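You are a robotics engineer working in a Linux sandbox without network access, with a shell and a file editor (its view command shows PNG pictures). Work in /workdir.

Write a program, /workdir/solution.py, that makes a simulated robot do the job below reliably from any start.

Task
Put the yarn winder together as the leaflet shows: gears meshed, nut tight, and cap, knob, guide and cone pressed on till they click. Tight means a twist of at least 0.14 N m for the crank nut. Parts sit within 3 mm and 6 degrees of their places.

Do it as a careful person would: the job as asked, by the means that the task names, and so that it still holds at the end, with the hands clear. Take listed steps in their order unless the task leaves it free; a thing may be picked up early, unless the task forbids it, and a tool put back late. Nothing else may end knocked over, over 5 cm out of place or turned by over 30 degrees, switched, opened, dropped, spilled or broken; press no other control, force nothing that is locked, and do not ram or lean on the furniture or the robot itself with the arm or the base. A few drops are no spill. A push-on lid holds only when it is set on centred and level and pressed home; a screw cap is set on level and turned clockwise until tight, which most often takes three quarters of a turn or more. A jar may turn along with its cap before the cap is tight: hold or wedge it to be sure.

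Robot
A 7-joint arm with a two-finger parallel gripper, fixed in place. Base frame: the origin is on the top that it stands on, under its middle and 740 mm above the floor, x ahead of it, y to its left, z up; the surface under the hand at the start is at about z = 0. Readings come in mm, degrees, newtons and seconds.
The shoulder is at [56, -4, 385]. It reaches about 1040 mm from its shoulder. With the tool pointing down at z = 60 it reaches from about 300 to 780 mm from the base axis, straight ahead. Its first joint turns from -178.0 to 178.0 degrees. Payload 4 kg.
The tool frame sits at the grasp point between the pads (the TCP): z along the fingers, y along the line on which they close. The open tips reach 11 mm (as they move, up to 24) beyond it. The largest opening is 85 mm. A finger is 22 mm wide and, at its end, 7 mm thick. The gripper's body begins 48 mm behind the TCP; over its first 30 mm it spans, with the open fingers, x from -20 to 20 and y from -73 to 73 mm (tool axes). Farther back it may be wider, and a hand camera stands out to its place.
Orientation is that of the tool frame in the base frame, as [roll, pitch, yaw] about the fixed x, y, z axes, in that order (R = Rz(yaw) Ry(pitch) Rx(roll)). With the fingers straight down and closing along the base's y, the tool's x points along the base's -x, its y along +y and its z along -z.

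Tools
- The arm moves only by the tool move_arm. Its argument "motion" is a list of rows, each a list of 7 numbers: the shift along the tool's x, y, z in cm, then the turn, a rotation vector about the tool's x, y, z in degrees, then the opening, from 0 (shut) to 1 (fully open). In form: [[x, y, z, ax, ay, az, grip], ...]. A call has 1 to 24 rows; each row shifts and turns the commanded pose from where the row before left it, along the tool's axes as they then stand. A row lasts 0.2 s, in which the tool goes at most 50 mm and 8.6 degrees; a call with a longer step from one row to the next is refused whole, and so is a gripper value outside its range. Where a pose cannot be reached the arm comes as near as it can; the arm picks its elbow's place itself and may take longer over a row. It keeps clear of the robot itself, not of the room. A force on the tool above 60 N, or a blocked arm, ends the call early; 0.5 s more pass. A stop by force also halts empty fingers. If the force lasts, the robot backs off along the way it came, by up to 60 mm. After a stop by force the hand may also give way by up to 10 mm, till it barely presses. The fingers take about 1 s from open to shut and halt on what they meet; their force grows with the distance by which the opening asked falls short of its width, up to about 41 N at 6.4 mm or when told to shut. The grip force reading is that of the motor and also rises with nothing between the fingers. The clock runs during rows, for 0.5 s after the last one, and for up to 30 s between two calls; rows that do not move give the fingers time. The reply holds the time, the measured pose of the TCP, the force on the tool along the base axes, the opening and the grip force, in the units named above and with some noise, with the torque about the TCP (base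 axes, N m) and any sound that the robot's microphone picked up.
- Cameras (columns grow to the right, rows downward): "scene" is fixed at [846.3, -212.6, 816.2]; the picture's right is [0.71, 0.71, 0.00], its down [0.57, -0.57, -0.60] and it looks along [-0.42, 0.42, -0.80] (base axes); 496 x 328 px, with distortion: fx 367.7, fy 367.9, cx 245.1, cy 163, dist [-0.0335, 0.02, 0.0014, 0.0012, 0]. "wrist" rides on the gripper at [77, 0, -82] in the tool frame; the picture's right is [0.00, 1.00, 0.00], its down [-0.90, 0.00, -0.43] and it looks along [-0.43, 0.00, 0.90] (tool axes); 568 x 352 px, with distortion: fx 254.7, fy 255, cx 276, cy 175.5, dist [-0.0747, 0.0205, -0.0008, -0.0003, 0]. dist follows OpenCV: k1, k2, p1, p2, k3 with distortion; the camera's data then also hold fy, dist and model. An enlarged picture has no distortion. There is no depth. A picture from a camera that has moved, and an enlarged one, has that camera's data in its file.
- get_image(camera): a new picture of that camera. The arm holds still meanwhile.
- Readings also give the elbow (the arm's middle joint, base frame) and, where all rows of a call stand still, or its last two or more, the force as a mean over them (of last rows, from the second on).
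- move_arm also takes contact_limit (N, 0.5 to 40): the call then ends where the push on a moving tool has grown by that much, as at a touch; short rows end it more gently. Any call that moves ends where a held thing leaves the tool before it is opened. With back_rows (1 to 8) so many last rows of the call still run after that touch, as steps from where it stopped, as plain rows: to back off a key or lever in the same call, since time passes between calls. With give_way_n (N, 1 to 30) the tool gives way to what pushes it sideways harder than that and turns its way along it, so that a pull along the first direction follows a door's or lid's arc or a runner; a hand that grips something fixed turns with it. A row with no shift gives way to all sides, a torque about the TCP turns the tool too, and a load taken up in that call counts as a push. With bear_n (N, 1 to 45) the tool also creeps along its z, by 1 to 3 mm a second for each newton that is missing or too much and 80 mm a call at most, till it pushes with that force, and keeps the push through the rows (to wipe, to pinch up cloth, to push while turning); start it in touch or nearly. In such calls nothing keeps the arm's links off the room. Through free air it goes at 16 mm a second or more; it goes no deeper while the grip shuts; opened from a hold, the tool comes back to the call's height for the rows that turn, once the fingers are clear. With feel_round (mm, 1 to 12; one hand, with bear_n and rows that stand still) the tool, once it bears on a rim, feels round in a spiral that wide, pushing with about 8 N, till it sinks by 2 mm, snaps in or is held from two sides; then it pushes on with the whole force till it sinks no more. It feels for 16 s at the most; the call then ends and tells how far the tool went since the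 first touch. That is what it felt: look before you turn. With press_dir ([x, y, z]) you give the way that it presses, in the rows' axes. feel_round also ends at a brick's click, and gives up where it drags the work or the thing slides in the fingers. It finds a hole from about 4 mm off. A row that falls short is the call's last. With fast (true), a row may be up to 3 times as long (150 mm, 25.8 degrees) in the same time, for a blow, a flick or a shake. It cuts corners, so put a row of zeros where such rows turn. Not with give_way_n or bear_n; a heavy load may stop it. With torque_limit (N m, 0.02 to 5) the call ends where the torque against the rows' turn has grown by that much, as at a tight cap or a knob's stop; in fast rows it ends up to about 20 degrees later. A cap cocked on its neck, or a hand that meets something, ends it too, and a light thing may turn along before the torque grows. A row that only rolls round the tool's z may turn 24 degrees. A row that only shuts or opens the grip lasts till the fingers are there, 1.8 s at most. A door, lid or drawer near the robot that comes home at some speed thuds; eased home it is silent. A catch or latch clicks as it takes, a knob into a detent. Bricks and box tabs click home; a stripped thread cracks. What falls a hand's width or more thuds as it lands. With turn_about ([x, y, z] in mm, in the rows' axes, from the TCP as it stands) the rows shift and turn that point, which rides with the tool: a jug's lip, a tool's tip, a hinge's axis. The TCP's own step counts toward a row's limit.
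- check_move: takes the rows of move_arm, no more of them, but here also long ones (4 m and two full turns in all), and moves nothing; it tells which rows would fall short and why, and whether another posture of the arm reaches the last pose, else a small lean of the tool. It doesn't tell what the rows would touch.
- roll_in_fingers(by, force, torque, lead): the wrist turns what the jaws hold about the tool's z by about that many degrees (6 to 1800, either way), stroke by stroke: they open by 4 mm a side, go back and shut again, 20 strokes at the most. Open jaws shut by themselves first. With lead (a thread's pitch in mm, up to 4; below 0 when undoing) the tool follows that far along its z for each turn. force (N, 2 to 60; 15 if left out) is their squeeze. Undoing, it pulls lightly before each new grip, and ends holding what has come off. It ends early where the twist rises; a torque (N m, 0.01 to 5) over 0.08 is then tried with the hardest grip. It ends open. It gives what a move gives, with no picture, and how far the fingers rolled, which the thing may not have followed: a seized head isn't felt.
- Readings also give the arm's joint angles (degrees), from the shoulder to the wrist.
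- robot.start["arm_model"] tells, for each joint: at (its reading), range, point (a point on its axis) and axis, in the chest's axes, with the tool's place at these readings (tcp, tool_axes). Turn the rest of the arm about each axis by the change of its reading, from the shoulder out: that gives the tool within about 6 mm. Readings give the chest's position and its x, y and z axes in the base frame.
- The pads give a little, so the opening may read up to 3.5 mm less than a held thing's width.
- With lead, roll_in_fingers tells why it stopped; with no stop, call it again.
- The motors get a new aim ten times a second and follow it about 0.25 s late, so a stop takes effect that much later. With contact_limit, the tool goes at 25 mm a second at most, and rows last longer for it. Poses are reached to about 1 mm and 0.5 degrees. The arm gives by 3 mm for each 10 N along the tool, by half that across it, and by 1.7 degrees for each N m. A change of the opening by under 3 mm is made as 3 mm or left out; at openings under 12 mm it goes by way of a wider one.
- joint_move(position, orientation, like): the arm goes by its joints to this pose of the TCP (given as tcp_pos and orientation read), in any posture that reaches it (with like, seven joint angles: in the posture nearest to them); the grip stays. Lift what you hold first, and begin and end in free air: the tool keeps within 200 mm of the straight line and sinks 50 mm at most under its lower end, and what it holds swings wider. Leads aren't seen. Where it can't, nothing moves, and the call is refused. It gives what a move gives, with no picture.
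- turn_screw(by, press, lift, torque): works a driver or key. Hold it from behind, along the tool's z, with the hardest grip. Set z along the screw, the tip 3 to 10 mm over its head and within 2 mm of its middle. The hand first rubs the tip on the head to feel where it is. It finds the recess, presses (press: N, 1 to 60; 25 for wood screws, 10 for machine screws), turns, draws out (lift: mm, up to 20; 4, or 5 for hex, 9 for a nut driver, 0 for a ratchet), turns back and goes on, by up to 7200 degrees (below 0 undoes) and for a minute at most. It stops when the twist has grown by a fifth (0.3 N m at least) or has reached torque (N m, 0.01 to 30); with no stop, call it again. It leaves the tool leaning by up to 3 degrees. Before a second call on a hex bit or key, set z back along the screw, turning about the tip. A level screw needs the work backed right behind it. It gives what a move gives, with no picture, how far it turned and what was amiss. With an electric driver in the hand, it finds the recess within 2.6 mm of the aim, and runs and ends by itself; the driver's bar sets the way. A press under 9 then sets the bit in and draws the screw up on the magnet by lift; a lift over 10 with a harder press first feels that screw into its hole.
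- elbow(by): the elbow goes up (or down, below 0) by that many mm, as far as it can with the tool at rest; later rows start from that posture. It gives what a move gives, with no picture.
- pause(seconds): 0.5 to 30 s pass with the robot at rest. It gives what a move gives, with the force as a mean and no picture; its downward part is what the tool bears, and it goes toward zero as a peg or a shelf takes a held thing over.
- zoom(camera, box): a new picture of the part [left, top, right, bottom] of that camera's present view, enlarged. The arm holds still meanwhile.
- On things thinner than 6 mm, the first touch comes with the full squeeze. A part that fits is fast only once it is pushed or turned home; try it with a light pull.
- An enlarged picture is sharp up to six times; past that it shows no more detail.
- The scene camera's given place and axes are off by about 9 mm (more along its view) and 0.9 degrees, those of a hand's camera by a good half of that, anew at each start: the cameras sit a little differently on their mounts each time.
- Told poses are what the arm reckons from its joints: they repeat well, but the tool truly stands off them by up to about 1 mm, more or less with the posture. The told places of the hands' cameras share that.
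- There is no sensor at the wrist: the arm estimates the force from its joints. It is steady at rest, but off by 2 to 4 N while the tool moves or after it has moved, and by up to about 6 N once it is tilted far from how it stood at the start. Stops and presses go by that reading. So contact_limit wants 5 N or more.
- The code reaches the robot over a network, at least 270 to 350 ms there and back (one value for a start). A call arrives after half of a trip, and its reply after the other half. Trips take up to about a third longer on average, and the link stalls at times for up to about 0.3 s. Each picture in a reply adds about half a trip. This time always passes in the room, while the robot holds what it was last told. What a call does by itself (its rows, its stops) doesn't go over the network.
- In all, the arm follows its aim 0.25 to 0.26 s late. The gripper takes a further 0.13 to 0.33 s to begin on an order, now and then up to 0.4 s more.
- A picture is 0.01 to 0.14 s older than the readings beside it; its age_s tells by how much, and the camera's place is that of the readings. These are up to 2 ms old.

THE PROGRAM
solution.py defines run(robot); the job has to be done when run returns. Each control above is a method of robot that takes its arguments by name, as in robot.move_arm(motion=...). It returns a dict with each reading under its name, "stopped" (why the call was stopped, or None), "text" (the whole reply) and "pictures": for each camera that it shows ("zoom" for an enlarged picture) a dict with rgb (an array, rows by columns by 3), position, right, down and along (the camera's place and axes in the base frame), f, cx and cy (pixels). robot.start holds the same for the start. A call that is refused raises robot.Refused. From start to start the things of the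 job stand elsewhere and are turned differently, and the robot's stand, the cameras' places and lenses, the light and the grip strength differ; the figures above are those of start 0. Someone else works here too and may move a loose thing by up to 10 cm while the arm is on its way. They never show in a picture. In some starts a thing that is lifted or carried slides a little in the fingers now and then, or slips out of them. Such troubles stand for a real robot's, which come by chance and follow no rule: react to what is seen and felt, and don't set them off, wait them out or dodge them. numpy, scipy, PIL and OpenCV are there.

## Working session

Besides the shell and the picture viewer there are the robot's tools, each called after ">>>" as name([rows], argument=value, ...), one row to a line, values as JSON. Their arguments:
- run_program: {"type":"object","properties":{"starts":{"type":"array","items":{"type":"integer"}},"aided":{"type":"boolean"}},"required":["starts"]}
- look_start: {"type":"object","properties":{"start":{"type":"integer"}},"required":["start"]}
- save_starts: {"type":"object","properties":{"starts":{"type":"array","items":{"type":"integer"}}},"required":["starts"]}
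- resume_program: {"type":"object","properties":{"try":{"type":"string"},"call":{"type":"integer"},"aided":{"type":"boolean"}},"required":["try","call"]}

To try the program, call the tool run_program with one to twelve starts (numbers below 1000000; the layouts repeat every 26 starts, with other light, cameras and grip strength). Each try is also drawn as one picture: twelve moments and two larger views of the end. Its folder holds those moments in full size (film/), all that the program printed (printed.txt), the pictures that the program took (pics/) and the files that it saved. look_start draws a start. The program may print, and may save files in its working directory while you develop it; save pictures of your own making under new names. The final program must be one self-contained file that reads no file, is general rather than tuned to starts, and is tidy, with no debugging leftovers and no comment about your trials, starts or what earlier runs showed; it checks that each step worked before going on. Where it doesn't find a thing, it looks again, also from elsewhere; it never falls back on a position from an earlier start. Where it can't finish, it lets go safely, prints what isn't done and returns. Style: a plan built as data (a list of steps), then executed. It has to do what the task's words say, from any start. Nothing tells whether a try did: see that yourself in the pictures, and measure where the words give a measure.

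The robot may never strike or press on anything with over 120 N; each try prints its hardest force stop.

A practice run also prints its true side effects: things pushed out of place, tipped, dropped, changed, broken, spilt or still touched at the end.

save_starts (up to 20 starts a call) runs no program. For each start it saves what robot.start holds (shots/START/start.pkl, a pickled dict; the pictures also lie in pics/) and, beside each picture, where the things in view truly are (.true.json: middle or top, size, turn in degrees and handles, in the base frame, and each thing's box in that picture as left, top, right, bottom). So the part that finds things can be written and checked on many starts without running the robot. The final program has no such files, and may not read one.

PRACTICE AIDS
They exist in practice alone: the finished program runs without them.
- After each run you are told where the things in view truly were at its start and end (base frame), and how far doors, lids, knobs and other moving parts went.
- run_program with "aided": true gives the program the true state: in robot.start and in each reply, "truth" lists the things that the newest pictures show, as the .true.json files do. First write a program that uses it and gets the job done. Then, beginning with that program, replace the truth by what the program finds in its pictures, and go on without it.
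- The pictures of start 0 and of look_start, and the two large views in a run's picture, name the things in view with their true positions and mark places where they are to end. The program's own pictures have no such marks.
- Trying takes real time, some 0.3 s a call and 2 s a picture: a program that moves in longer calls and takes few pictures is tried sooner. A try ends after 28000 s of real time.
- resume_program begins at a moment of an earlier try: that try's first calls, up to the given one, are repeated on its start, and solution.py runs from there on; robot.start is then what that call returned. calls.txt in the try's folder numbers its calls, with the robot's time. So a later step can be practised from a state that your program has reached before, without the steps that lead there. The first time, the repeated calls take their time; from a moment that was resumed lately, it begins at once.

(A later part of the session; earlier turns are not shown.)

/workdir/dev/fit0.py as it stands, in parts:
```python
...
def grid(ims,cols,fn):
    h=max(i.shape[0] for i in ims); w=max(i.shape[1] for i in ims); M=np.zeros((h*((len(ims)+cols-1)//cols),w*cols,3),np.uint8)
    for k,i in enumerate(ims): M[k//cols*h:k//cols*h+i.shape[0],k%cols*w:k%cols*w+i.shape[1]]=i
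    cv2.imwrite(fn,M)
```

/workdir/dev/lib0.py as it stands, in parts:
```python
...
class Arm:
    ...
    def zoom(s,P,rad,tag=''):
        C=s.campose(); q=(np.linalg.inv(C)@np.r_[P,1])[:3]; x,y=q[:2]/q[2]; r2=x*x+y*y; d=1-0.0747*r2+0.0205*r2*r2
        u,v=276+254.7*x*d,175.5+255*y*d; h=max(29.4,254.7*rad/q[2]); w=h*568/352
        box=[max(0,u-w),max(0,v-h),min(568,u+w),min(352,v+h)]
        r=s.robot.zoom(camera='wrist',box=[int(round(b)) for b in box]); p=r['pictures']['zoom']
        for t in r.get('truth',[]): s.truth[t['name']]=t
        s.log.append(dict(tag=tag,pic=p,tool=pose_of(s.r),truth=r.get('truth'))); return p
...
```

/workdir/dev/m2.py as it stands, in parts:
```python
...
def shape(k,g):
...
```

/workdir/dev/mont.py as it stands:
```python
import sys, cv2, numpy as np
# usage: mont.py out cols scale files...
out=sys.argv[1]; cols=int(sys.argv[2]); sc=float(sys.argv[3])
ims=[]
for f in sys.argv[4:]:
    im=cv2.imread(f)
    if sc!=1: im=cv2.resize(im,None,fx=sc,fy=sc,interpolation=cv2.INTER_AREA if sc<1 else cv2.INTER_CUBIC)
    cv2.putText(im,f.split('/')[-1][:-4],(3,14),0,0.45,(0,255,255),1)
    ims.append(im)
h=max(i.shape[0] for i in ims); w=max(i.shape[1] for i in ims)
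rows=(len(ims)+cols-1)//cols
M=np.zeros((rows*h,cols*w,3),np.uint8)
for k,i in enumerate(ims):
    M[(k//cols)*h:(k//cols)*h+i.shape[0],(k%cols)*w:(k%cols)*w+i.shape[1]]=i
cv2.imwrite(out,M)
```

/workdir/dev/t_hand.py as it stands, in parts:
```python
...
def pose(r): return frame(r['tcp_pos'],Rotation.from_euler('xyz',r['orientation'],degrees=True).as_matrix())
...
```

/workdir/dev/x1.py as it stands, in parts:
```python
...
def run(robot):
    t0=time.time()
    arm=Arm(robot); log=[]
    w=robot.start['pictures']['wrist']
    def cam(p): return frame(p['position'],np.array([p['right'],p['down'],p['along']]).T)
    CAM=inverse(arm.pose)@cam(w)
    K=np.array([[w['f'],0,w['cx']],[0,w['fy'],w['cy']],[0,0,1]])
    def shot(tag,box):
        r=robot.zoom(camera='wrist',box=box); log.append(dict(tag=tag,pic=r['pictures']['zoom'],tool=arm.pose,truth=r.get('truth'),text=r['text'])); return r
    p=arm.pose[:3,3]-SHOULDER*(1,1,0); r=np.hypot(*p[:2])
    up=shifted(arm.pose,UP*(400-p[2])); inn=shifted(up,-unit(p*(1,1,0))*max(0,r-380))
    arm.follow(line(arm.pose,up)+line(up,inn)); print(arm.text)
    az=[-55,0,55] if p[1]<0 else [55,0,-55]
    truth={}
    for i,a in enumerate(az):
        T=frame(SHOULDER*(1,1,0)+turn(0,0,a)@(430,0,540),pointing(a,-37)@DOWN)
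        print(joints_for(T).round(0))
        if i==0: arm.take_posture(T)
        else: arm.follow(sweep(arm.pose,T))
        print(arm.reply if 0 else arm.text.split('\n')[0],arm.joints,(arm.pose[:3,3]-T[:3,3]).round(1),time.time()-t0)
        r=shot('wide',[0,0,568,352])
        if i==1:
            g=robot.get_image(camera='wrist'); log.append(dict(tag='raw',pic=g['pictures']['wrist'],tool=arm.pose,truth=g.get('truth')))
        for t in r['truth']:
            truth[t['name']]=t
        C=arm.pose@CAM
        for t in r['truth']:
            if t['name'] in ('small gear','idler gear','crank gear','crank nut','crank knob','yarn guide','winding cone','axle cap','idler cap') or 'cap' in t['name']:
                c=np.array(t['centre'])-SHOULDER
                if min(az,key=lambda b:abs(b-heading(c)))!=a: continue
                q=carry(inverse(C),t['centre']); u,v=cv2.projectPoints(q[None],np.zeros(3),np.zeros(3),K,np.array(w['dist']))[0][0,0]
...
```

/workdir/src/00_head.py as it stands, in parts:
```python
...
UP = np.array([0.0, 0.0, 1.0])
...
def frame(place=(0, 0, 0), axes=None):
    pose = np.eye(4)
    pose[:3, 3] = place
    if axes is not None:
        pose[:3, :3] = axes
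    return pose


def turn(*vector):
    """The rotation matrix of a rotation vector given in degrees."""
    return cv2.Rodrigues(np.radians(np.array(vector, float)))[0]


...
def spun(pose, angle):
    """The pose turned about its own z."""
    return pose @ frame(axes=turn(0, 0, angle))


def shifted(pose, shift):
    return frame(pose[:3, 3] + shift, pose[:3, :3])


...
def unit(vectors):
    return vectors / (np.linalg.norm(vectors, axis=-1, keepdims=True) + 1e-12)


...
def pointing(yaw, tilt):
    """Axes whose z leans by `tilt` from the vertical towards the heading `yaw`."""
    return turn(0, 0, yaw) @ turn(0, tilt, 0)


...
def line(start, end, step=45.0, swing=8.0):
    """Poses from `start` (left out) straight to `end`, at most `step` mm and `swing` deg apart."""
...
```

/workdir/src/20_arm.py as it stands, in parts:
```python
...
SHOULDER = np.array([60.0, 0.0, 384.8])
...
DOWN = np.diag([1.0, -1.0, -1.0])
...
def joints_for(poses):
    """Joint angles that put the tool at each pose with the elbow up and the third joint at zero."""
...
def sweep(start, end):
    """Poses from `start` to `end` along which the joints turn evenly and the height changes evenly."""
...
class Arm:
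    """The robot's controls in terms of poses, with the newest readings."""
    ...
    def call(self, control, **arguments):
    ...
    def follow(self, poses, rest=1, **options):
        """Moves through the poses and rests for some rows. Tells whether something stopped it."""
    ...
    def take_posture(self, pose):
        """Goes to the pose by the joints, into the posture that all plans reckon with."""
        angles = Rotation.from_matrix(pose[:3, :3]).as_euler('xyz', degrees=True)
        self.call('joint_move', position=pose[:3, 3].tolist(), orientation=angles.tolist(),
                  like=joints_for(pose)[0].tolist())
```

>>> run_program(starts=[0,8,13,21], aided=true)

```text
start 0: the program ran to its end; ended at 23 s after 16 calls; force stops 0; side effects: none; picture: runs/010_start0/film.png
truly, at the start (base frame, mm): small gear middle [486.0, 365.0, 27.0], turned -62.0 degrees; crank gear middle [397.0, 100.0, 13.0], turned 139.0 degrees; crank nut middle [421.0, 364.0, 8.0], turned 151.0 degrees; axle cap middle [726.0, 174.0, 8.0], turned 143.0 degrees; crank knob middle [547.0, 130.0, 9.0], turned -142.0 degrees; yarn guide middle [722.0, 291.0, 69.0], turned 2.0 degrees; winding cone middle [532.0, 351.0, 39.0], turned 17.0 degrees
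truly, at the end (base frame, mm): small gear middle [486.0, 365.0, 27.0], turned -62.0 degrees; idler gear middle [64.0, 281.0, 12.0], turned 165.0 degrees; crank gear middle [397.0, 100.0, 13.0], turned 139.0 degrees; crank nut middle [421.0, 364.0, 8.0], turned 151.0 degrees; axle cap middle [726.0, 174.0, 8.0], turned 143.0 degrees; crank knob middle [547.0, 130.0, 9.0], turned -142.0 degrees; yarn guide middle [722.0, 291.0, 69.0], turned 2.0 degrees; winding cone middle [532.0, 351.0, 39.0], turned 17.0 degrees
time_s: 1.8
tcp_pos: [439.9, -9.1, 400.2]
orientation: [-179.9, 0.1, -180.0]
force: [1.2, 2.1, 0.3]
torque: [-0.25, 0.29, -0.01]
finger_gap: 85.3
grip_force: 0.1
joint angles: [-54.0, 33.1, -84.8, 94.1, 33.3, 83.7, 146.0]
elbow: [183.0, -188.1, 740.9]
joints allow a turn about the tool's z of: [350.0, -60.0]
chest position: [0.1, 0.1, 384.9]
chest axes: [[1.0, 0.0, 0.0], [0.0, 1.0, 0.0], [0.0, 0.0, 1.0]]
[[-55. -10.  -0. 102.  -0.  51.   0.]]
time_s: 10.2 [-55.9  -9.6  -0.4 101.9  -0.5  50.7   0.8] [-0.2  0.   0. ] 5.329107999801636
[[  0. -10.  -0. 102.  -0.  51.  -0.]]
time_s: 13.9 [-28.3 -10.  -22.3 101.2  -8.3  51.2   8. ] [0.5 0.3 0.4] 8.25783109664917
[[ 55. -10.  -0. 102.   0.  51.  -0.]]
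time_s: 20.2 [-1.000e-01 -1.330e+01 -4.020e+01  1.009e+02 -2.030e+01  5.370e+01
  1.990e+01] [-1.1 -0.9  2.4] 14.464543581008911
18.120546579360962 ['axle cap', 'crank gear', 'crank knob', 'crank nut', 'idler gear', 'small gear', 'winding cone', 'yarn guide']

start 8: the program ran to its end; ended at 22 s after 16 calls; force stops 0; side effects: none; picture: runs/010_start8/film.png
truly, at the start (base frame, mm): small gear middle [50.0, 366.0, 27.0], turned 60.0 degrees; idler gear middle [323.0, 391.0, 12.0], turned -165.0 degrees; crank gear middle [341.0, 180.0, 13.0], turned -115.0 degrees; crank nut middle [630.0, 189.0, 8.0], turned -4.0 degrees; axle cap middle [461.0, 199.0, 8.0], turned 122.0 degrees; crank knob middle [797.0, 136.0, 9.0], turned 87.0 degrees; yarn guide middle [711.0, 326.0, 69.0], turned -18.0 degrees; winding cone middle [509.0, 307.0, 40.0], turned -55.0 degrees
truly, at the end (base frame, mm): crank knob middle [797.0, 136.0, 9.0], turned 87.0 degrees; yarn guide middle [711.0, 326.0, 69.0], turned -18.0 degrees; winding cone middle [509.0, 307.0, 40.0], turned -55.0 degrees
time_s: 1.4
tcp_pos: [429.9, 86.3, 399.3]
orientation: [180.0, 0.1, 180.0]
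force: [1.2, 2.8, 2.1]
torque: [-0.47, 0.41, 0.17]
finger_gap: 85.3
grip_force: 0.1
joint angles: [-24.2, 16.1, -48.0, 94.7, 12.3, 74.6, 154.0]
elbow: [159.1, -53.1, 789.9]
joints allow a turn about the tool's z of: [340.0, -70.0]
chest position: [0.0, 0.0, 384.7]
chest axes: [[1.0, 0.0, 0.0], [0.0, 1.0, 0.0], [0.0, 0.0, 1.0]]
[[ 55. -10.  -0. 102.   0.  51.  -0.]]
time_s: 10.1 [ 52.5  -9.5  -1.7 101.7  -0.8  50.9   1.2] [ 0.3 -0.4 -0.2] 4.614692211151123
[[  0. -10.  -0. 102.  -0.  51.  -0.]]
time_s: 15.2 [ 27.5 -11.4  22.1 102.9   8.4  51.   -7.8] [-1.5 -0.8 -2.2] 9.302218675613403
[[-55. -10.  -0. 102.  -0.  51.   0.]]
time_s: 21.1 [  2.1 -16.2  41.1 102.9  23.4  54.4 -21.4] [-0.2  0.7  1.6] 14.422568559646606
15.655364751815796 ['axle cap', 'crank gear', 'crank knob', 'crank nut', 'idler gear', 'small gear', 'winding cone', 'yarn guide']

start 13: the program ran to its end; ended at 21 s after 16 calls; force stops 0; side effects: none; picture: runs/010_start13/film.png
truly, at the start (base frame, mm): small gear middle [349.0, -122.0, 27.0], turned 26.0 degrees; idler gear middle [300.0, -29.0, 12.0], turned -2.0 degrees; crank gear middle [415.0, 56.0, 13.0], turned 169.0 degrees; crank nut middle [650.0, -392.0, 8.0], turned 176.0 degrees; axle cap middle [619.0, -311.0, 8.0], turned 65.0 degrees; crank knob middle [691.0, -160.0, 9.0], turned -114.0 degrees; yarn guide middle [810.0, -348.0, 69.0], turned -47.0 degrees; winding cone middle [473.0, -124.0, 37.0], turned -165.0 degrees; flower painting middle [262.0, 311.0, 60.0], turned -45.0 degrees; ledge peg middle [215.0, 188.0, 25.0], turned -45.0 degrees; slotted block middle [262.0, 311.0, 10.0], turned -45.0 degrees; ledge peg middle [181.0, 222.0, 25.0], turned -45.0 degrees; peg stand middle [198.0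, 205.0, 13.0], turned -45.0 degrees; brass nut middle [159.0, 124.0, 8.0], turned 135.0 degrees; leaflet middle [738.0, 73.0, 133.0], turned -45.0 degrees; brass nut middle [117.0, 166.0, 8.0], turned 135.0 degrees
truly, at the end (base frame, mm): small gear middle [349.0, -122.0, 27.0], turned 26.0 degrees; idler gear middle [300.0, -29.0, 12.0], turned -2.0 degrees; crank gear middle [415.0, 56.0, 13.0], turned 169.0 degrees; crank nut middle [650.0, -392.0, 8.0], turned 176.0 degrees; axle cap middle [619.0, -311.0, 8.0], turned 65.0 degrees; crank knob middle [691.0, -160.0, 9.0], turned -114.0 degrees; yarn guide middle [810.0, -348.0, 69.0], turned -47.0 degrees; winding cone middle [473.0, -124.0, 37.0], turned -165.0 degrees
time_s: 1.7
tcp_pos: [380.7, 202.8, 400.4]
orientation: [179.9, 0.0, 179.9]
force: [-1.4, 1.1, 1.3]
torque: [-0.02, -0.09, -0.27]
finger_gap: 85.0
grip_force: 0.0
joint angles: [9.1, 12.7, -28.5, 94.9, 6.2, 73.9, 141.2]
elbow: [149.1, 8.2, 796.0]
joints allow a turn about the tool's z of: [330.0, -90.0]
chest position: [0.0, -0.0, 384.8]
chest axes: [[1.0, 0.0, 0.0], [0.0, 1.0, 0.0], [0.0, 0.0, 1.0]]
[[ 55. -10.  -0. 102.   0.  51.  -0.]]
time_s: 9.8 [ 52.8  -9.7  -1.3 102.1  -1.1  50.4   1.4] [ 0.1 -0.  -0.2] 3.489661693572998
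[[  0. -10.  -0. 102.  -0.  51.  -0.]]
time_s: 13.1 [ 28.  -11.4  21.7 102.3   9.9  51.7  -9. ] [-1.1 -1.6  1.3] 5.706805467605591
[[-55. -10.  -0. 102.  -0.  51.   0.]]
time_s: 19.8 [  1.  -15.6  41.1 103.   22.   53.7 -20.4] [ 0.9 -0.1 -1.1] 11.993200063705444
14.405864000320435 ['axle cap', 'crank gear', 'crank knob', 'crank nut', 'idler gear', 'small gear', 'winding cone', 'yarn guide']

start 21: the program crashed; ended at 2 s after 2 calls; force stops 0; side effects: none; picture: runs/010_start21/film.png
truly, at the start (base frame, mm): small gear middle [584.0, 177.0, 27.0], turned 17.0 degrees; idler gear middle [607.0, 321.0, 12.0], turned 60.0 degrees; crank gear middle [415.0, 248.0, 13.0], turned 20.0 degrees; crank nut middle [468.0, -103.0, 8.0], turned 118.0 degrees; axle cap middle [500.0, -66.0, 8.0], turned -51.0 degrees; crank knob middle [320.0, 110.0, 9.0], turned -92.0 degrees; yarn guide middle [210.0, -232.0, 69.0], turned -101.0 degrees; winding cone middle [497.0, 119.0, 37.0], turned 40.0 degrees; leaflet middle [629.0, -139.0, 133.0], turned -135.0 degrees; peg block middle [219.0, -184.0, 17.0], turned -101.0 degrees
truly, at the end (base frame, mm): small gear middle [584.0, 177.0, 27.0], turned 17.0 degrees; idler gear middle [607.0, 321.0, 12.0], turned 60.0 degrees; crank gear middle [415.0, 248.0, 13.0], turned 20.0 degrees; crank nut middle [468.0, -103.0, 8.0], turned 118.0 degrees; axle cap middle [500.0, -66.0, 8.0], turned -51.0 degrees; crank knob middle [320.0, 110.0, 9.0], turned -92.0 degrees; yarn guide middle [210.0, -232.0, 69.0], turned -101.0 degrees; winding cone middle [497.0, 119.0, 37.0], turned 40.0 degrees; peg block middle [219.0, -184.0, 17.0], turned -101.0 degrees; leaflet middle [629.0, -139.0, 133.0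], turned -135.0 degrees
time_s: 1.8
tcp_pos: [353.5, -241.4, 399.5]
orientation: [-179.9, 0.0, -179.9]
force: [0.5, 0.4, -0.2]
torque: [-0.2, -0.05, 0.04]
finger_gap: 85.1
grip_force: 0.1
joint angles: [-26.0, 10.5, 16.5, 96.3, -3.0, 73.5, -136.9]
elbow: [128.0, -39.9, 798.1]
joints allow a turn about the tool's z of: [40.0, -320.0]
chest position: [-0.2, 0.1, 384.7]
chest axes: [[1.0, 0.0, 0.0], [0.0, 1.0, 0.0], [0.0, 0.0, 1.0]]
[[-55. -10.  -0. 102.  -0.  51.   0.]]
Traceback (most recent call last):
  File "solution.py", line 476, in run
    if i==0: arm.take_posture(T)
             ~~~~~~~~~~~~~~~~^^^
  File "solution.py", line 454, in take_posture
    self.call('joint_move', position=pose[:3, 3].tolist(), orientation=angles.tolist(),
    ~~~~~~~~~^^^^^^^^^^^^^^^^^^^^^^^^^^^^^^^^^^^^^^^^^^^^^^^^^^^^^^^^^^^^^^^^^^^^^^^^^^
  File "solution.py", line 419, in call
    raise Setback(f'{control} was refused: {refusal}') from None
<run_path>.Setback: joint_move was refused: it found no way there; nothing moved
```

```bash
cd /workdir; ls runs
```

```text
002_start1
004_start0
005_start1
006_start1
007_start1
008_start1
009_start1
010_start0
010_start13
010_start21
010_start8
```

```bash
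cd /workdir && ls runs/010_start13/pics | head -40; cat runs/010_start13/calls.txt; python - <<'EOF'
import pickle,cv2,numpy as np
ims=[]
for s in (0,8,13):
    L=pickle.load(open(f'runs/010_start{s}/log.pkl','rb'))['log']
    for e in L:
        if e['tag'] in('wide','raw') and s==13: print(e['tag'],{k:(v if k!='rgb' else v.shape) for k,v in e['pic'].items()})
    ims.append(np.hstack([e['pic']['rgb'][:,:,::-1] for e in L if e['tag']=='wide']))
cv2.imwrite('out/a.png',np.vstack(ims))
EOF
```

```text
000_scene.json
000_scene.png
000_wrist.json
000_wrist.png
004_zoom.json
004_zoom.png
006_zoom.json
006_zoom.png
007_wrist.json
007_wrist.png
008_zoom.json
008_zoom.png
009_zoom.json
009_zoom.png
010_zoom.json
010_zoom.png
012_zoom.json
012_zoom.png
013_zoom.json
013_zoom.png
014_zoom.json
014_zoom.png
016_zoom.json
016_zoom.png
017_zoom.json
017_zoom.png
019_zoom.json
019_zoom.png
1 1.7 s move_arm
2 9.8 s joint_move
3 10.1 s zoom
4 13.1 s move_arm
5 13.3 s zoom
6 13.8 s get_image
7 14.3 s zoom
8 14.8 s zoom
9 15.2 s zoom
10 15.7 s zoom
11 16.2 s zoom
12 16.6 s zoom
13 19.8 s move_arm
14 20.1 s zoom
15 20.5 s zoom
16 21.0 s zoom
wide {'position': array([313.8, 362.1, 652.1]), 'right': array([ 0.8204, -0.5719, -0.0029]), 'down': array([-0.5603, -0.8028, -0.2038]), 'along': array([ 0.1142,  0.1688, -0.979 ]), 'f': 237.2, 'cx': 275.7, 'cy': 174.3, 'age_s': 0.029, 'rgb': (351, 568, 3)}
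wide {'position': array([ 5.016e+02, -1.000e-01,  6.534e+02]), 'right': array([-0.0046, -1.    ,  0.0036]), 'down': array([-0.9801,  0.0039, -0.1985]), 'along': array([ 0.1985, -0.0044, -0.9801]), 'f': 237.2, 'cx': 275.7, 'cy': 174.3, 'age_s': 0.03, 'rgb': (351, 568, 3)}
raw {'position': array([5.017e+02, 2.000e-01, 6.533e+02]), 'right': array([-0.0041, -1.    ,  0.0038]), 'down': array([-0.9802,  0.0033, -0.1982]), 'along': array([ 0.1982, -0.0045, -0.9802]), 'f': 254.7, 'cx': 276.0, 'cy': 175.5, 'fy': 255.0, 'dist': array([-0.0747,  0.0205, -0.0008, -0.0003,  0.    ]), 'model': 'radial', 'age_s': 0.033, 'rgb': (352, 568, 3)}
wide {'position': array([ 314.8, -362.5,  650.9]), 'right': array([-0.8201, -0.5723, -0.0035]), 'down': array([-0.5606,  0.8044, -0.1964]), 'along': array([ 0.1153, -0.1591, -0.9805]), 'f': 237.2, 'cx': 275.7, 'cy': 174.3, 'age_s': 0.02, 'rgb': (351, 568, 3)}
```

View /workdir/out/a.png

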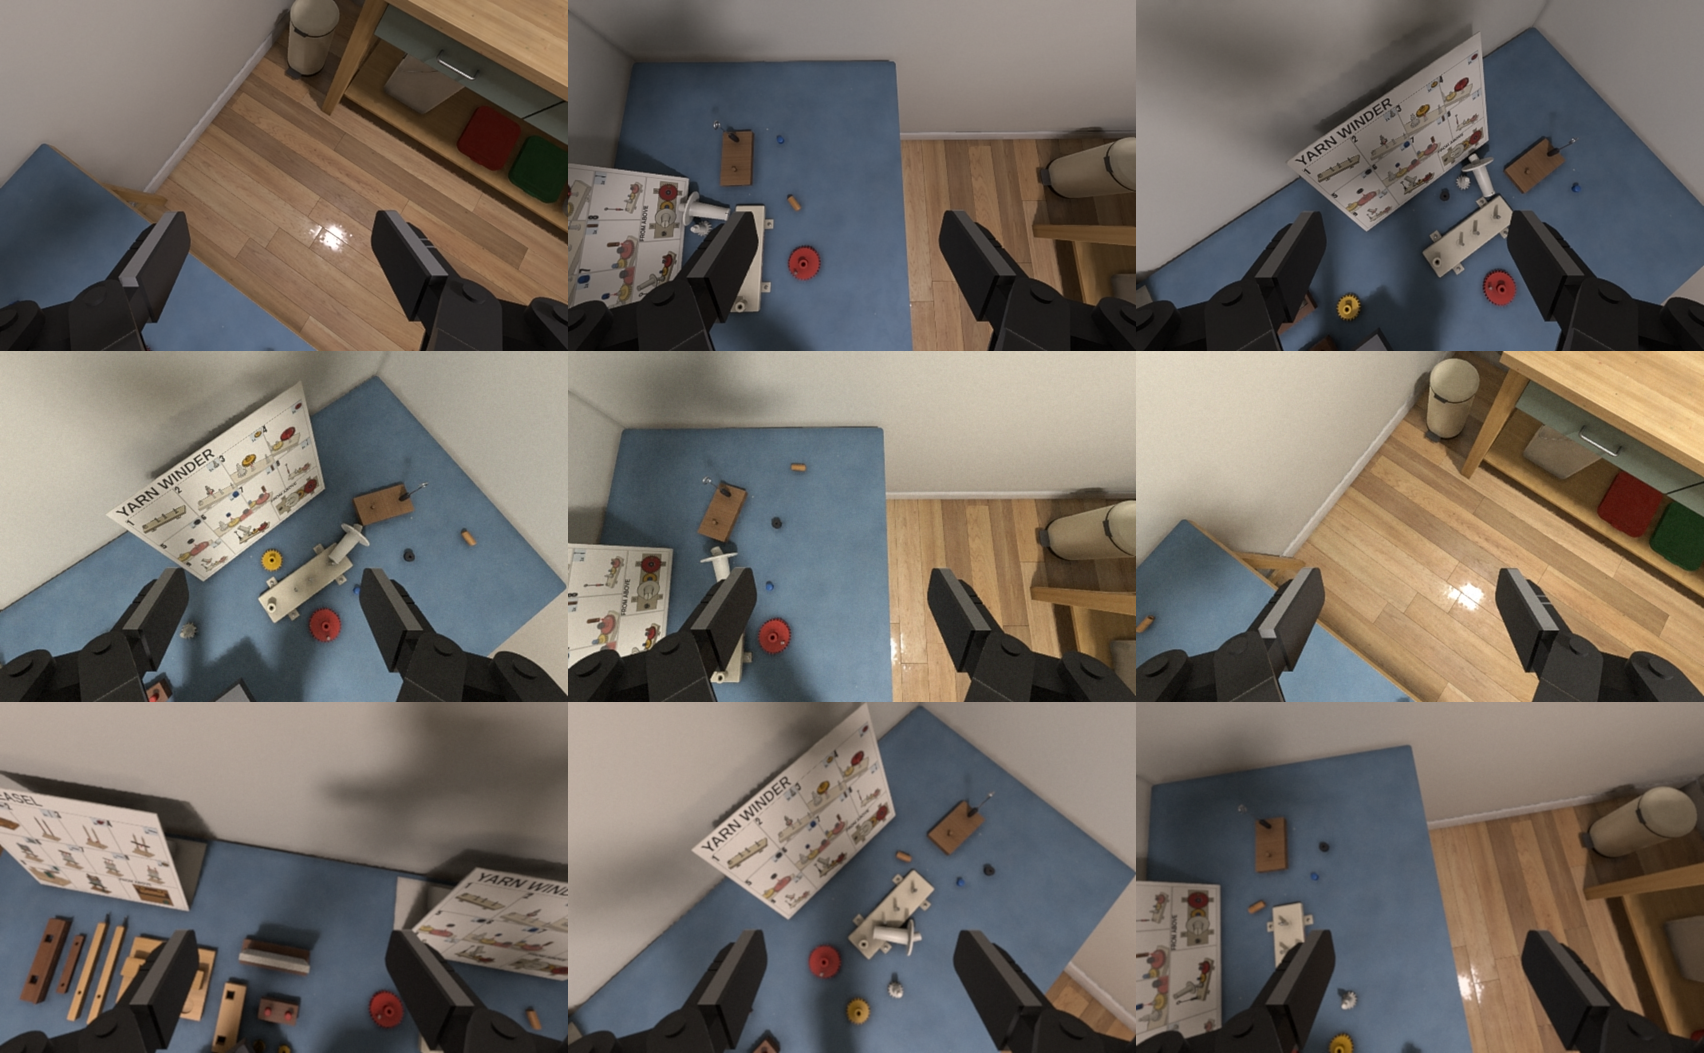

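```bash
cd /workdir && python - <<'EOF'
import pickle,cv2,numpy as np,sys
sys.path.insert(0,'dev'); from fit0 import grid
ims=[]
for s in (0,8,13):
    L=pickle.load(open(f'runs/010_start{s}/log.pkl','rb'))['log']
    for e in L:
        if e['tag'] not in('wide','raw'):
            im=e['pic']['rgb'][:,:,::-1]; h,w=im.shape[:2]; c=im[:,max(0,w//2-h//2):w//2+h//2]
            ims.append(cv2.resize(c,(200,200),interpolation=cv2.INTER_AREA))
grid(ims,8,'out/a.png')
EOF
```

```text
(no output)
```

View /workdir/out/a.png

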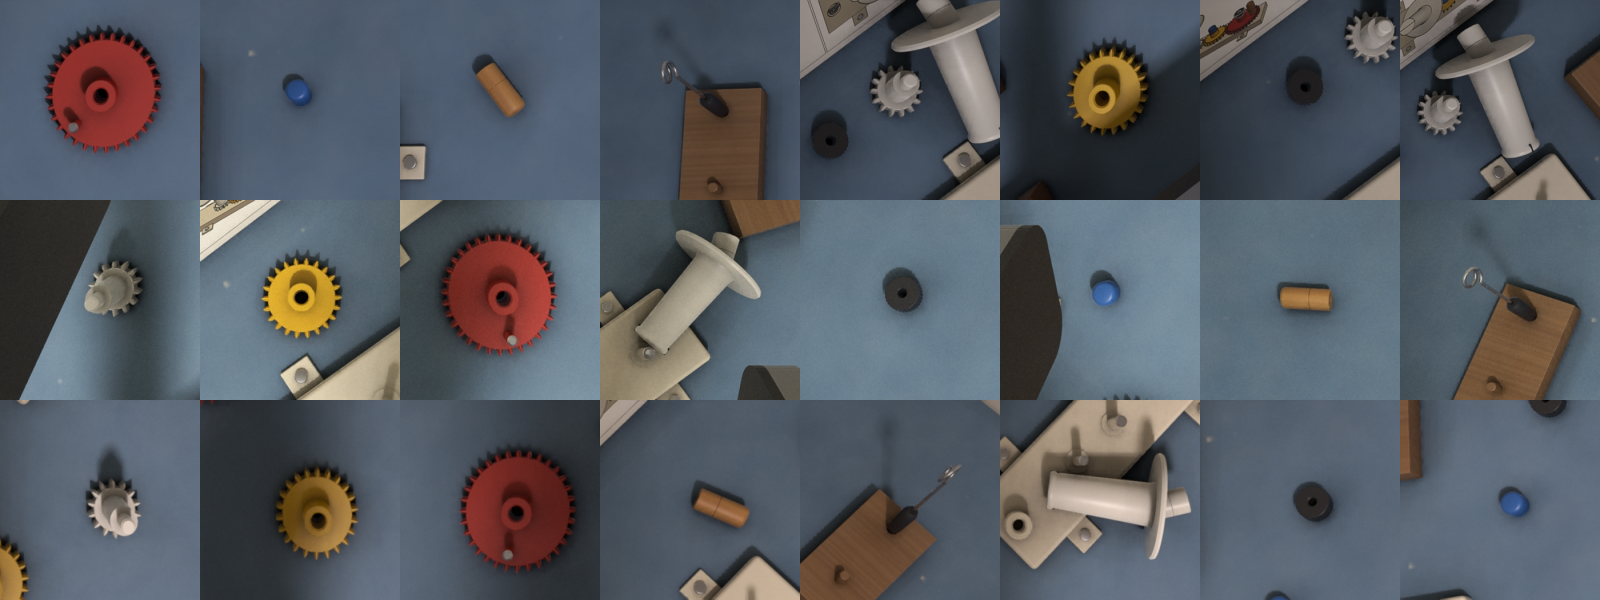

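```bash
cd /workdir && python - <<'EOF'
s=open('dev/x1.py').read()
s=s.replace("arm.follow(line(arm.pose,up)+line(up,inn)); print(arm.text)","""arm.opening=0
    arm.follow(line(arm.pose,up)+line(up,inn)+[spun(inn,a) for a in np.linspace(0,arm.joints[6],9)[1:]]); print(arm.text.split('\\n')[0],arm.joints)
    def lift():
        if abs(arm.joints[2])>15:
            try: arm.call('elbow',by=300); print('elbow',arm.text.split('\\n')[0],arm.joints,arm.text.split('\\n')[-1])
            except Setback as e: print(e)
    lift()""")
s=s.replace("""        print(joints_for(T).round(0))
        if i==0: arm.take_posture(T)
        else: arm.follow(sweep(arm.pose,T))
""","""        arm.follow(sweep(arm.pose,T))
""")
s=s.replace("""        if i==1:
            g=""","""        if i==2: lift()
        if i==7:
            g=""")
s=s.replace("np.hypot(*p[:2])","np.hypot(*p[:2]); np.set_printoptions(suppress=True,linewidth=200)")
open('dev/x1.py','w').write(s)
EOF
cat src/00_head.py src/10_shapes.py src/20_arm.py dev/x1.py > solution.py
```

```text
(no output)
```

>>> run_program(starts=[0,21], aided=true)

```text
start 0: the program ran to its end; ended at 20 s after 15 calls; force stops 0; side effects: none; picture: runs/011_start0/film.png
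truly, at the start (base frame, mm): small gear middle [486.0, 365.0, 27.0], turned -62.0 degrees; crank gear middle [397.0, 100.0, 13.0], turned 139.0 degrees; crank nut middle [421.0, 364.0, 8.0], turned 151.0 degrees; axle cap middle [726.0, 174.0, 8.0], turned 143.0 degrees; crank knob middle [547.0, 130.0, 9.0], turned -142.0 degrees; yarn guide middle [722.0, 291.0, 69.0], turned 2.0 degrees; winding cone middle [532.0, 351.0, 39.0], turned 17.0 degrees
truly, at the end (base frame, mm): small gear middle [486.0, 365.0, 27.0], turned -62.0 degrees; idler gear middle [64.0, 281.0, 12.0], turned 165.0 degrees; crank gear middle [397.0, 100.0, 13.0], turned 139.0 degrees; crank nut middle [421.0, 364.0, 8.0], turned 151.0 degrees; axle cap middle [726.0, 174.0, 8.0], turned 143.0 degrees; crank knob middle [547.0, 130.0, 9.0], turned -142.0 degrees; yarn guide middle [722.0, 291.0, 69.0], turned 2.0 degrees; winding cone middle [532.0, 351.0, 39.0], turned 17.0 degrees
time_s: 3.8 [ 3.3 10.6  6.1 95.7 -1.4 73.7 40.1]
time_s: 7.5 [-23.3 -12.   24.5 102.9  11.1  51.2 -10. ] [-1.4  0.2  0.9] 3.7051029205322266
time_s: 11.1 [  1.3  -9.4   1.  101.7   0.5  50.9  -0.3] [ 0.7  0.8 -0.4] 7.420512914657593
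time_s: 16.8 [ 25.6 -10.2 -22.5 101.2  -9.8  51.3   9.4] [ 0.4 -0.   2.3] 12.159789323806763
elbow time_s: 18.5 [ 25.5 -10.2 -22.4 101.2  -9.9  51.3   9.5] chest axes: [[1.0, 0.0, 0.0], [0.0, 1.0, 0.0], [0.0, 0.0, 1.0]]
15.98566460609436 ['axle cap', 'crank gear', 'crank knob', 'crank nut', 'small gear', 'winding cone', 'yarn guide']

start 21: the program ran to its end; ended at 22 s after 17 calls; force stops 0; side effects: none; picture: runs/011_start21/film.png
truly, at the start (base frame, mm): small gear middle [584.0, 177.0, 27.0], turned 17.0 degrees; idler gear middle [607.0, 321.0, 12.0], turned 60.0 degrees; crank gear middle [415.0, 248.0, 13.0], turned 20.0 degrees; crank nut middle [468.0, -103.0, 8.0], turned 118.0 degrees; axle cap middle [500.0, -66.0, 8.0], turned -51.0 degrees; crank knob middle [320.0, 110.0, 9.0], turned -92.0 degrees; yarn guide middle [210.0, -232.0, 69.0], turned -101.0 degrees; winding cone middle [497.0, 119.0, 37.0], turned 40.0 degrees; leaflet middle [629.0, -139.0, 133.0], turned -135.0 degrees; peg block middle [219.0, -184.0, 17.0], turned -101.0 degrees
truly, at the end (base frame, mm): small gear middle [584.0, 177.0, 27.0], turned 17.0 degrees; idler gear middle [607.0, 321.0, 12.0], turned 60.0 degrees; crank gear middle [415.0, 248.0, 13.0], turned 20.0 degrees; crank nut middle [468.0, -103.0, 8.0], turned 118.0 degrees; axle cap middle [500.0, -66.0, 8.0], turned -51.0 degrees; crank knob middle [320.0, 110.0, 9.0], turned -92.0 degrees; yarn guide middle [210.0, -232.0, 69.0], turned -101.0 degrees; winding cone middle [497.0, 119.0, 37.0], turned 40.0 degrees
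time_s: 3.7 [-89.9  25.9 -73.5  94.1  25.1  79.  -32.2]
elbow time_s: 5.8 [-74.8  15.5 -45.1  94.5  11.2  74.6 -17.6] chest axes: [[1.0, 0.0, 0.0], [0.0, 1.0, 0.0], [0.0, 0.0, 1.0]]
time_s: 8.3 [-97.8 -11.3 -33.  101.1 -13.5  51.9  13. ] [-0.   0.3  0.9] 4.469435691833496
time_s: 12.5 [-92.6 -27.6 -52.7 100.9 -47.   68.6  44.5] [-1.3  1.2  0.8] 7.335345983505249
time_s: 18.9 [-58.9 -43.  -47.  100.9 -64.6  90.5  58.9] [ 0.1  0.2 -0.7] 13.239027976989746
elbow time_s: 20.7 [-59.  -42.9 -47.  100.9 -64.6  90.5  58.9] chest axes: [[1.0, 0.0, 0.0], [0.0, 1.0, 0.0], [0.0, 0.0, 1.0]]
16.353641033172607 ['axle cap', 'crank gear', 'crank knob', 'crank nut', 'idler gear', 'small gear', 'winding cone', 'yarn guide']
```

```bash
cd /workdir && cat > dev/q2.py <<'EOF'
import pickle, json, glob, numpy as np
np.set_printoptions(precision=0,suppress=True,linewidth=200)
for s in range(40):
    st=pickle.load(open(f'shots/{s}/start.pkl','rb'))
    T={}
    for f in glob.glob(f'shots/{s}/pics/*.true.json'):
        for t in json.load(open(f))['things']: T[t['name']]=t
    lf=T.get('leaflet'); d=None
    if lf:
        y=np.radians(lf['yaw']); n=np.array([-np.sin(y),np.cos(y)]); e=np.array([np.cos(y),np.sin(y)]); c=np.array(lf['centre'][:2])-(60,0)
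        d=(round(c@n+101),round(c@e))
    print(s,st['pictures']['scene']['position'],d,np.array(st['joint angles']),round(np.hypot(st['tcp_pos'][0]-60,st['tcp_pos'][1])))
EOF
python dev/q2.py; python dev/mont.py out/a.png 2 1 runs/011_start21/film/$(ls runs/011_start21/film | sed -n 11p) runs/011_start21/film/$(ls runs/011_start21/film | sed -n 6p); ls runs/011_start21/film
```

```text
0 [ 846. -213.  816.] None [-44.  43. -76.  92.  42.  79. 143.] 441
1 [-131.   53.  626.] (608, 420) [-12.  37. -48.  81.  28.  75. 142.] 494
2 [ 128. -145.  792.] None [-33.  40. -56.  87.  35.  71. 152.] 484
3 [-150.  -12.  674.] (675, 410) [  0.  25. -37. 103.  18.  58. 136.] 407
4 [ 199. -198.  911.] (665, 507) [ 61.  34.  -7.  82.   5.  65. 110.] 516
5 [ 836. -197.  861.] (625, 410) [ 53.  19.  -6.  94.   2.  67. 121.] 427
6 [-62. -77. 710.] None [ -53.   52. -101.   98.   51.   94.  130.] 388
7 [579. 641. 875.] None [ 28.  20. -14. 108.   6.  53. 135.] 390
8 [-55. -15. 901.] None [-21.  21. -46.  95.  16.  71. 151.] 401
9 [  2. -18. 863.] None [-26.  39. -56.  85.  33.  74. 146.] 484
10 [740.  67. 957.] None [-19.  21. -46.  95.  16.  71. 150.] 402
11 [-610. -455. 1308.] None [-24.  36. -55.  80.  30.  79. 148.] 484
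12 [1017.  -32.  829.] (618, 482) [ -7.  25. -46.  91.  18.  72. 138.] 427
13 [ 417. -354. 1065.] (632, 428) [ 14.  24. -26.  99.  12.  60. 136.] 423
14 [ 53. 494. 721.] (648, 295) [ 17.  37. -24.  80.  16.  66. 137.] 521
15 [-159.   -8.  749.] (653, 501) [ 55.  18.  -4.  92.   1.  70. 121.] 425
16 [ 911. -131.  853.] None [-34.  32. -72.  96.  31.  75. 136.] 401
17 [-199.   27. 1179.] None [ -59.   32.   10.   80.   -6.   69. -111.] 514
18 [ 965. -109.  825.] None [  1.  23. -37.  91.  14.  71. 139.] 430
19 [  40. -262.  843.] (633, 441) [ 49.  29.  -6.  87.   4.  64. 124.] 483
20 [ 690. -182.  980.] (624, 460) [ 41.  21.  -8. 107.   3.  52. 129.] 395
21 [566. 707. 800.] (602, -304) [ -30.   27.   15.   78.   -7.   75. -134.] 496
22 [-295. -163. 1090.] (652, 436) [ 20.  30. -23.  82.  12.  70. 137.] 492
23 [-1217.  -120.  1394.] (632, 327) [ 19.  28. -20.  78.  10.  75. 140.] 492
24 [ -27. -605. 1040.] (550, 544) [ -58.   26.    2.  100.   -1.   54. -120.] 439
25 [ 844. -136.  922.] (669, 321) [ 38.  29.  -8.  81.   4.  70. 134.] 498
26 [ 858. -241.  790.] None [-35.  44. -72.  81.  42.  84. 144.] 484
27 [ 585. -146. 1006.] (609, 420) [ 13.  31. -28.  82.  15.  70. 138.] 490
28 [ 52. 494. 721.] (674, 460) [ 17.  29. -22.  80.  11.  74. 140.] 491
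29 [895. -51. 872.] None [-46.  36. -76.  99.  37.  74. 142.] 400
30 [ 158. -234.  810.] None [  19.   29.   51.   91.  -23.   72. -143.] 457
31 [ 903. -346.  710.] None [  21.   24.   51.   94.  -20.   71. -146.] 430
32 [ -68. -720.  770.] None [   2.   33.   43.   80.  -23.   76. -138.] 505
33 [ 658. 1118.  847.] None [ 17.  36. -23.  84.  15.  63. 137.] 507
34 [-432. -126. 1018.] (642, 316) [ 55.  32.  -8.  84.   5.  65. 116.] 502
35 [1000. -144.  912.] None [-19.  27. -51.  99.  23.  65. 141.] 409
36 [ 491.   65. 1033.] (671, 353) [ 71.  24. -10.  95.   4.  61.  98.] 443
37 [ 732.   46. 1034.] (675, 360) [ 63.  34.  -5.  83.   3.  63. 111.] 517
38 [-172.   12.  614.] (618, 482) [ 60.  22. -12. 108.   6.  50. 106.] 396
39 [ 428. -486.  955.] (632, 428) [  23.   31.   47.   83.  -22.   76. -155.] 483
00_0s.png
01_0s.png
02_6s.png
03_6s.png
04_6s.png
05_12s.png
06_12s.png
07_19s.png
08_19s.png
09_19s.png
10_22s.png
11_22s.png
```

View /workdir/out/a.png

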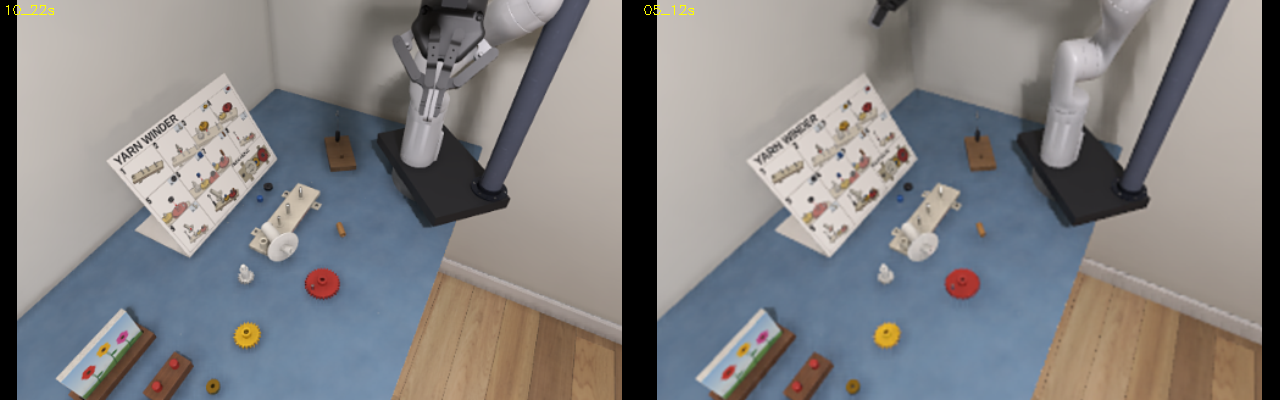

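```bash
cd /workdir && cat > dev/x2.py <<'EOF'


import pickle, time
def run(robot):
    np.set_printoptions(suppress=True,linewidth=200,precision=1)
    arm=Arm(robot); log=[]
    def jm(T,tag=''):
        t=arm.t; q=joints_for(T)[0]; d=np.abs(q-arm.joints).max()
        try: arm.take_posture(T)
        except Setback as e: print(tag,'REFUSED',q,e); return
        arm.t=float(arm.text.split()[1]); print(tag,'dq',round(d),'dt',round(arm.t-t,1),q,arm.joints,arm.pose[:3,3]-T[:3,3],arm.force,[l for l in arm.text.split('\n') if 'stop' in l or 'heard' in l])
    p=arm.pose[:3,3]-SHOULDER*(1,1,0); r=np.hypot(*p[:2])
    up=shifted(arm.pose,UP*(400-p[2])); inn=shifted(up,-unit(p*(1,1,0))*max(0,r-430))
    arm.opening=0; arm.follow(line(arm.pose,up)+line(up,inn)); arm.t=float(arm.text.split()[1])
    sg=np.sign(arm.joints[6])
    for a in (-50,0,50):
        T=frame(SHOULDER*(1,1,0)+turn(0,0,a)@(430,0,480),turn(0,0,a+sg*160)@DOWN); jm(T,'look')
        r=robot.zoom(camera='wrist',box=[0,0,568,352]); log.append(dict(tag='wide',pic=r['pictures']['zoom']))
    pickle.dump(dict(log=log),open('log.pkl','wb'))
    R=turn(0,0,60)@DOWN
    jm(frame((420,0,200),R),'mid')
    jm(frame((420,10,200),R),'tiny')
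    jm(frame((420,10,170),R),'tiny')
    jm(frame((400,-40,40),R),'low')
    jm(frame((400,-20,30),R),'lower')
    jm(frame((400,-40,200),R),'up')
    jm(frame((300,-260,110),R),'beside guide')
    jm(frame((150,-230,110),R),'through guide')
    jm(frame((400,-40,200),R),'up')
    jm(frame(SHOULDER*(1,1,0)+turn(0,0,0)@(430,0,540),pointing(0,-37)@DOWN),'tuck0')
    jm(frame(SHOULDER*(1,1,0)+turn(0,0,-55)@(430,0,540),pointing(-55,-37)@DOWN),'tuck-55')
EOF
cat src/00_head.py src/10_shapes.py src/20_arm.py dev/x2.py > solution.py
```

```text
(no output)
```

>>> run_program(starts=[21])

```text
start 21: the program ran to its end; ended at 47 s after 18 calls; force stops 0; side effects: none; picture: runs/012_start21/film.png
truly, at the start (base frame, mm): small gear middle [584.0, 177.0, 27.0], turned 17.0 degrees; idler gear middle [607.0, 321.0, 12.0], turned 60.0 degrees; crank gear middle [415.0, 248.0, 13.0], turned 20.0 degrees; crank nut middle [468.0, -103.0, 8.0], turned 118.0 degrees; axle cap middle [500.0, -66.0, 8.0], turned -51.0 degrees; crank knob middle [320.0, 110.0, 9.0], turned -92.0 degrees; yarn guide middle [210.0, -232.0, 69.0], turned -101.0 degrees; winding cone middle [497.0, 119.0, 37.0], turned 40.0 degrees; leaflet middle [629.0, -139.0, 133.0], turned -135.0 degrees; peg block middle [219.0, -184.0, 17.0], turned -101.0 degrees
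truly, at the end (base frame, mm): small gear middle [584.0, 177.0, 27.0], turned 17.0 degrees; idler gear middle [607.0, 321.0, 12.0], turned 60.0 degrees; crank gear middle [415.0, 248.0, 13.0], turned 20.0 degrees; crank nut middle [468.0, -103.0, 8.0], turned 118.0 degrees; axle cap middle [500.0, -66.0, 8.0], turned -51.0 degrees; crank knob middle [320.0, 110.0, 9.0], turned -92.0 degrees; yarn guide middle [139.0, -211.0, 69.0], turned -131.0 degrees; winding cone middle [497.0, 119.0, 37.0], turned 40.0 degrees
look dq 25 dt 2.2 [ -50.   16.    0.   74.   -0.   90. -160.] [ -48.3   15.8    2.7   74.2   -0.7   89.9 -159.1] [-0.1 -0.3  0.1] [-0.4  0.8 -1.6] []
look dq 48 dt 3.8 [   0.   16.    0.   74.   -0.   90. -160.] [   0.4   16.     0.5   74.     0.1   90.1 -160. ] [-0.6  0.4 -0.4] [ 0.1 -0.9 -0.9] []
look dq 50 dt 3.8 [  50.   16.    0.   74.   -0.   90. -160.] [  49.2   16.    -1.3   74.     0.7   90.  -160.3] [-0.2  0.1 -0.4] [ 0.6 -0.5 -0.7] []
mid dq 220 dt 12.6 [  0.   25.1   0.  119.6  -0.   35.3  60. ] [ -1.6  25.2  -2.  119.4   1.7  35.6  58.3] [0.1 0.3 0.1] [ 0.   0.8 -0.8] []
tiny dq 3 dt 1.2 [  1.6  25.1   0.  119.6  -0.   35.4  58.4] [  0.1  25.2  -2.  119.3   1.7  35.7  56.6] [0.3 0.6 0.2] [ 0.8  0.2 -0.3] []
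tiny dq 6 dt 1.4 [  1.6  29.1   0.  121.2  -0.   29.7  58.4] [  1.5  29.3   0.1 121.    0.2  30.   58.3] [ 0.5 -0.1 -0.5] [ 0.7  1.4 -0.4] []
low dq 25 dt 2.3 [ -6.7  48.7   0.  126.5  -0.    4.8  66.7] [ -7.1  48.6  -0.3 126.2   3.4   5.1  63.4] [ 2.4 -0.8  0.5] [ 4.3 -0.5  1.7] []
lower dq 4 dt 1.3 [ -3.4  50.3   0.  126.6  -0.    3.1  63.4] [ -6.4  48.7  -0.7 125.6   3.    5.5  62.5] [  6.6 -13.8  10.5] [  5.7 -25.   24.7] []
up dq 28 dt 2.7 [ -6.7  23.5   0.  122.7   0.   33.8  66.7] [ -7.6  23.6  -1.  122.6   1.   34.   65.7] [-0.3  0.3 -0.2] [0.4 0.1 0.1] []
beside guide dq 42 dt 3.2 [-47.3  37.6   0.  124.4  -0.   18.1 107.3] [-47.7  37.6  -0.2 124.3   0.   18.2 107.5] [ 0.2  0.2 -0.2] [1.4 0.1 0.4] []
through guide dq 21 dt 2.0 [-68.6  34.    0.  143.9  -0.    2.1 128.6] [-69.4  34.   -0.4 143.8   4.5   2.3 124.5] [0.1 0.  0.2] [ 0.7 -1.6 -0.5] []
up dq 63 dt 4.2 [ -6.7  23.5   0.  122.7   0.   33.8  66.7] [ -7.6  23.5  -0.9 122.7   0.5  33.8  66.4] [ 0.1 -0.1 -0.1] [-0.3 -0.3 -1.6] []
tuck0 dq 66 dt 4.4 [  0.   -9.6  -0.  101.9  -0.   50.7  -0. ] [ -0.8  -9.7  -0.4 102.   -0.2  50.7   0.5] [-0.1 -0.3  0. ] [-0.6  0.8 -0.9] []
tuck-55 REFUSED [-55.   -9.6  -0.  101.9  -0.   50.7   0. ] joint_move was refused: it found no way there; nothing moved
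```

```bash
cd /workdir
python - <<'EOF'
import pickle,cv2,numpy as np
L=pickle.load(open(f'runs/012_start21/log.pkl','rb'))['log']
cv2.imwrite('out/a.png',np.hstack([e['pic']['rgb'][:,:,::-1] for e in L if e['tag']=='wide']))
EOF
```

```text
(no output)
```

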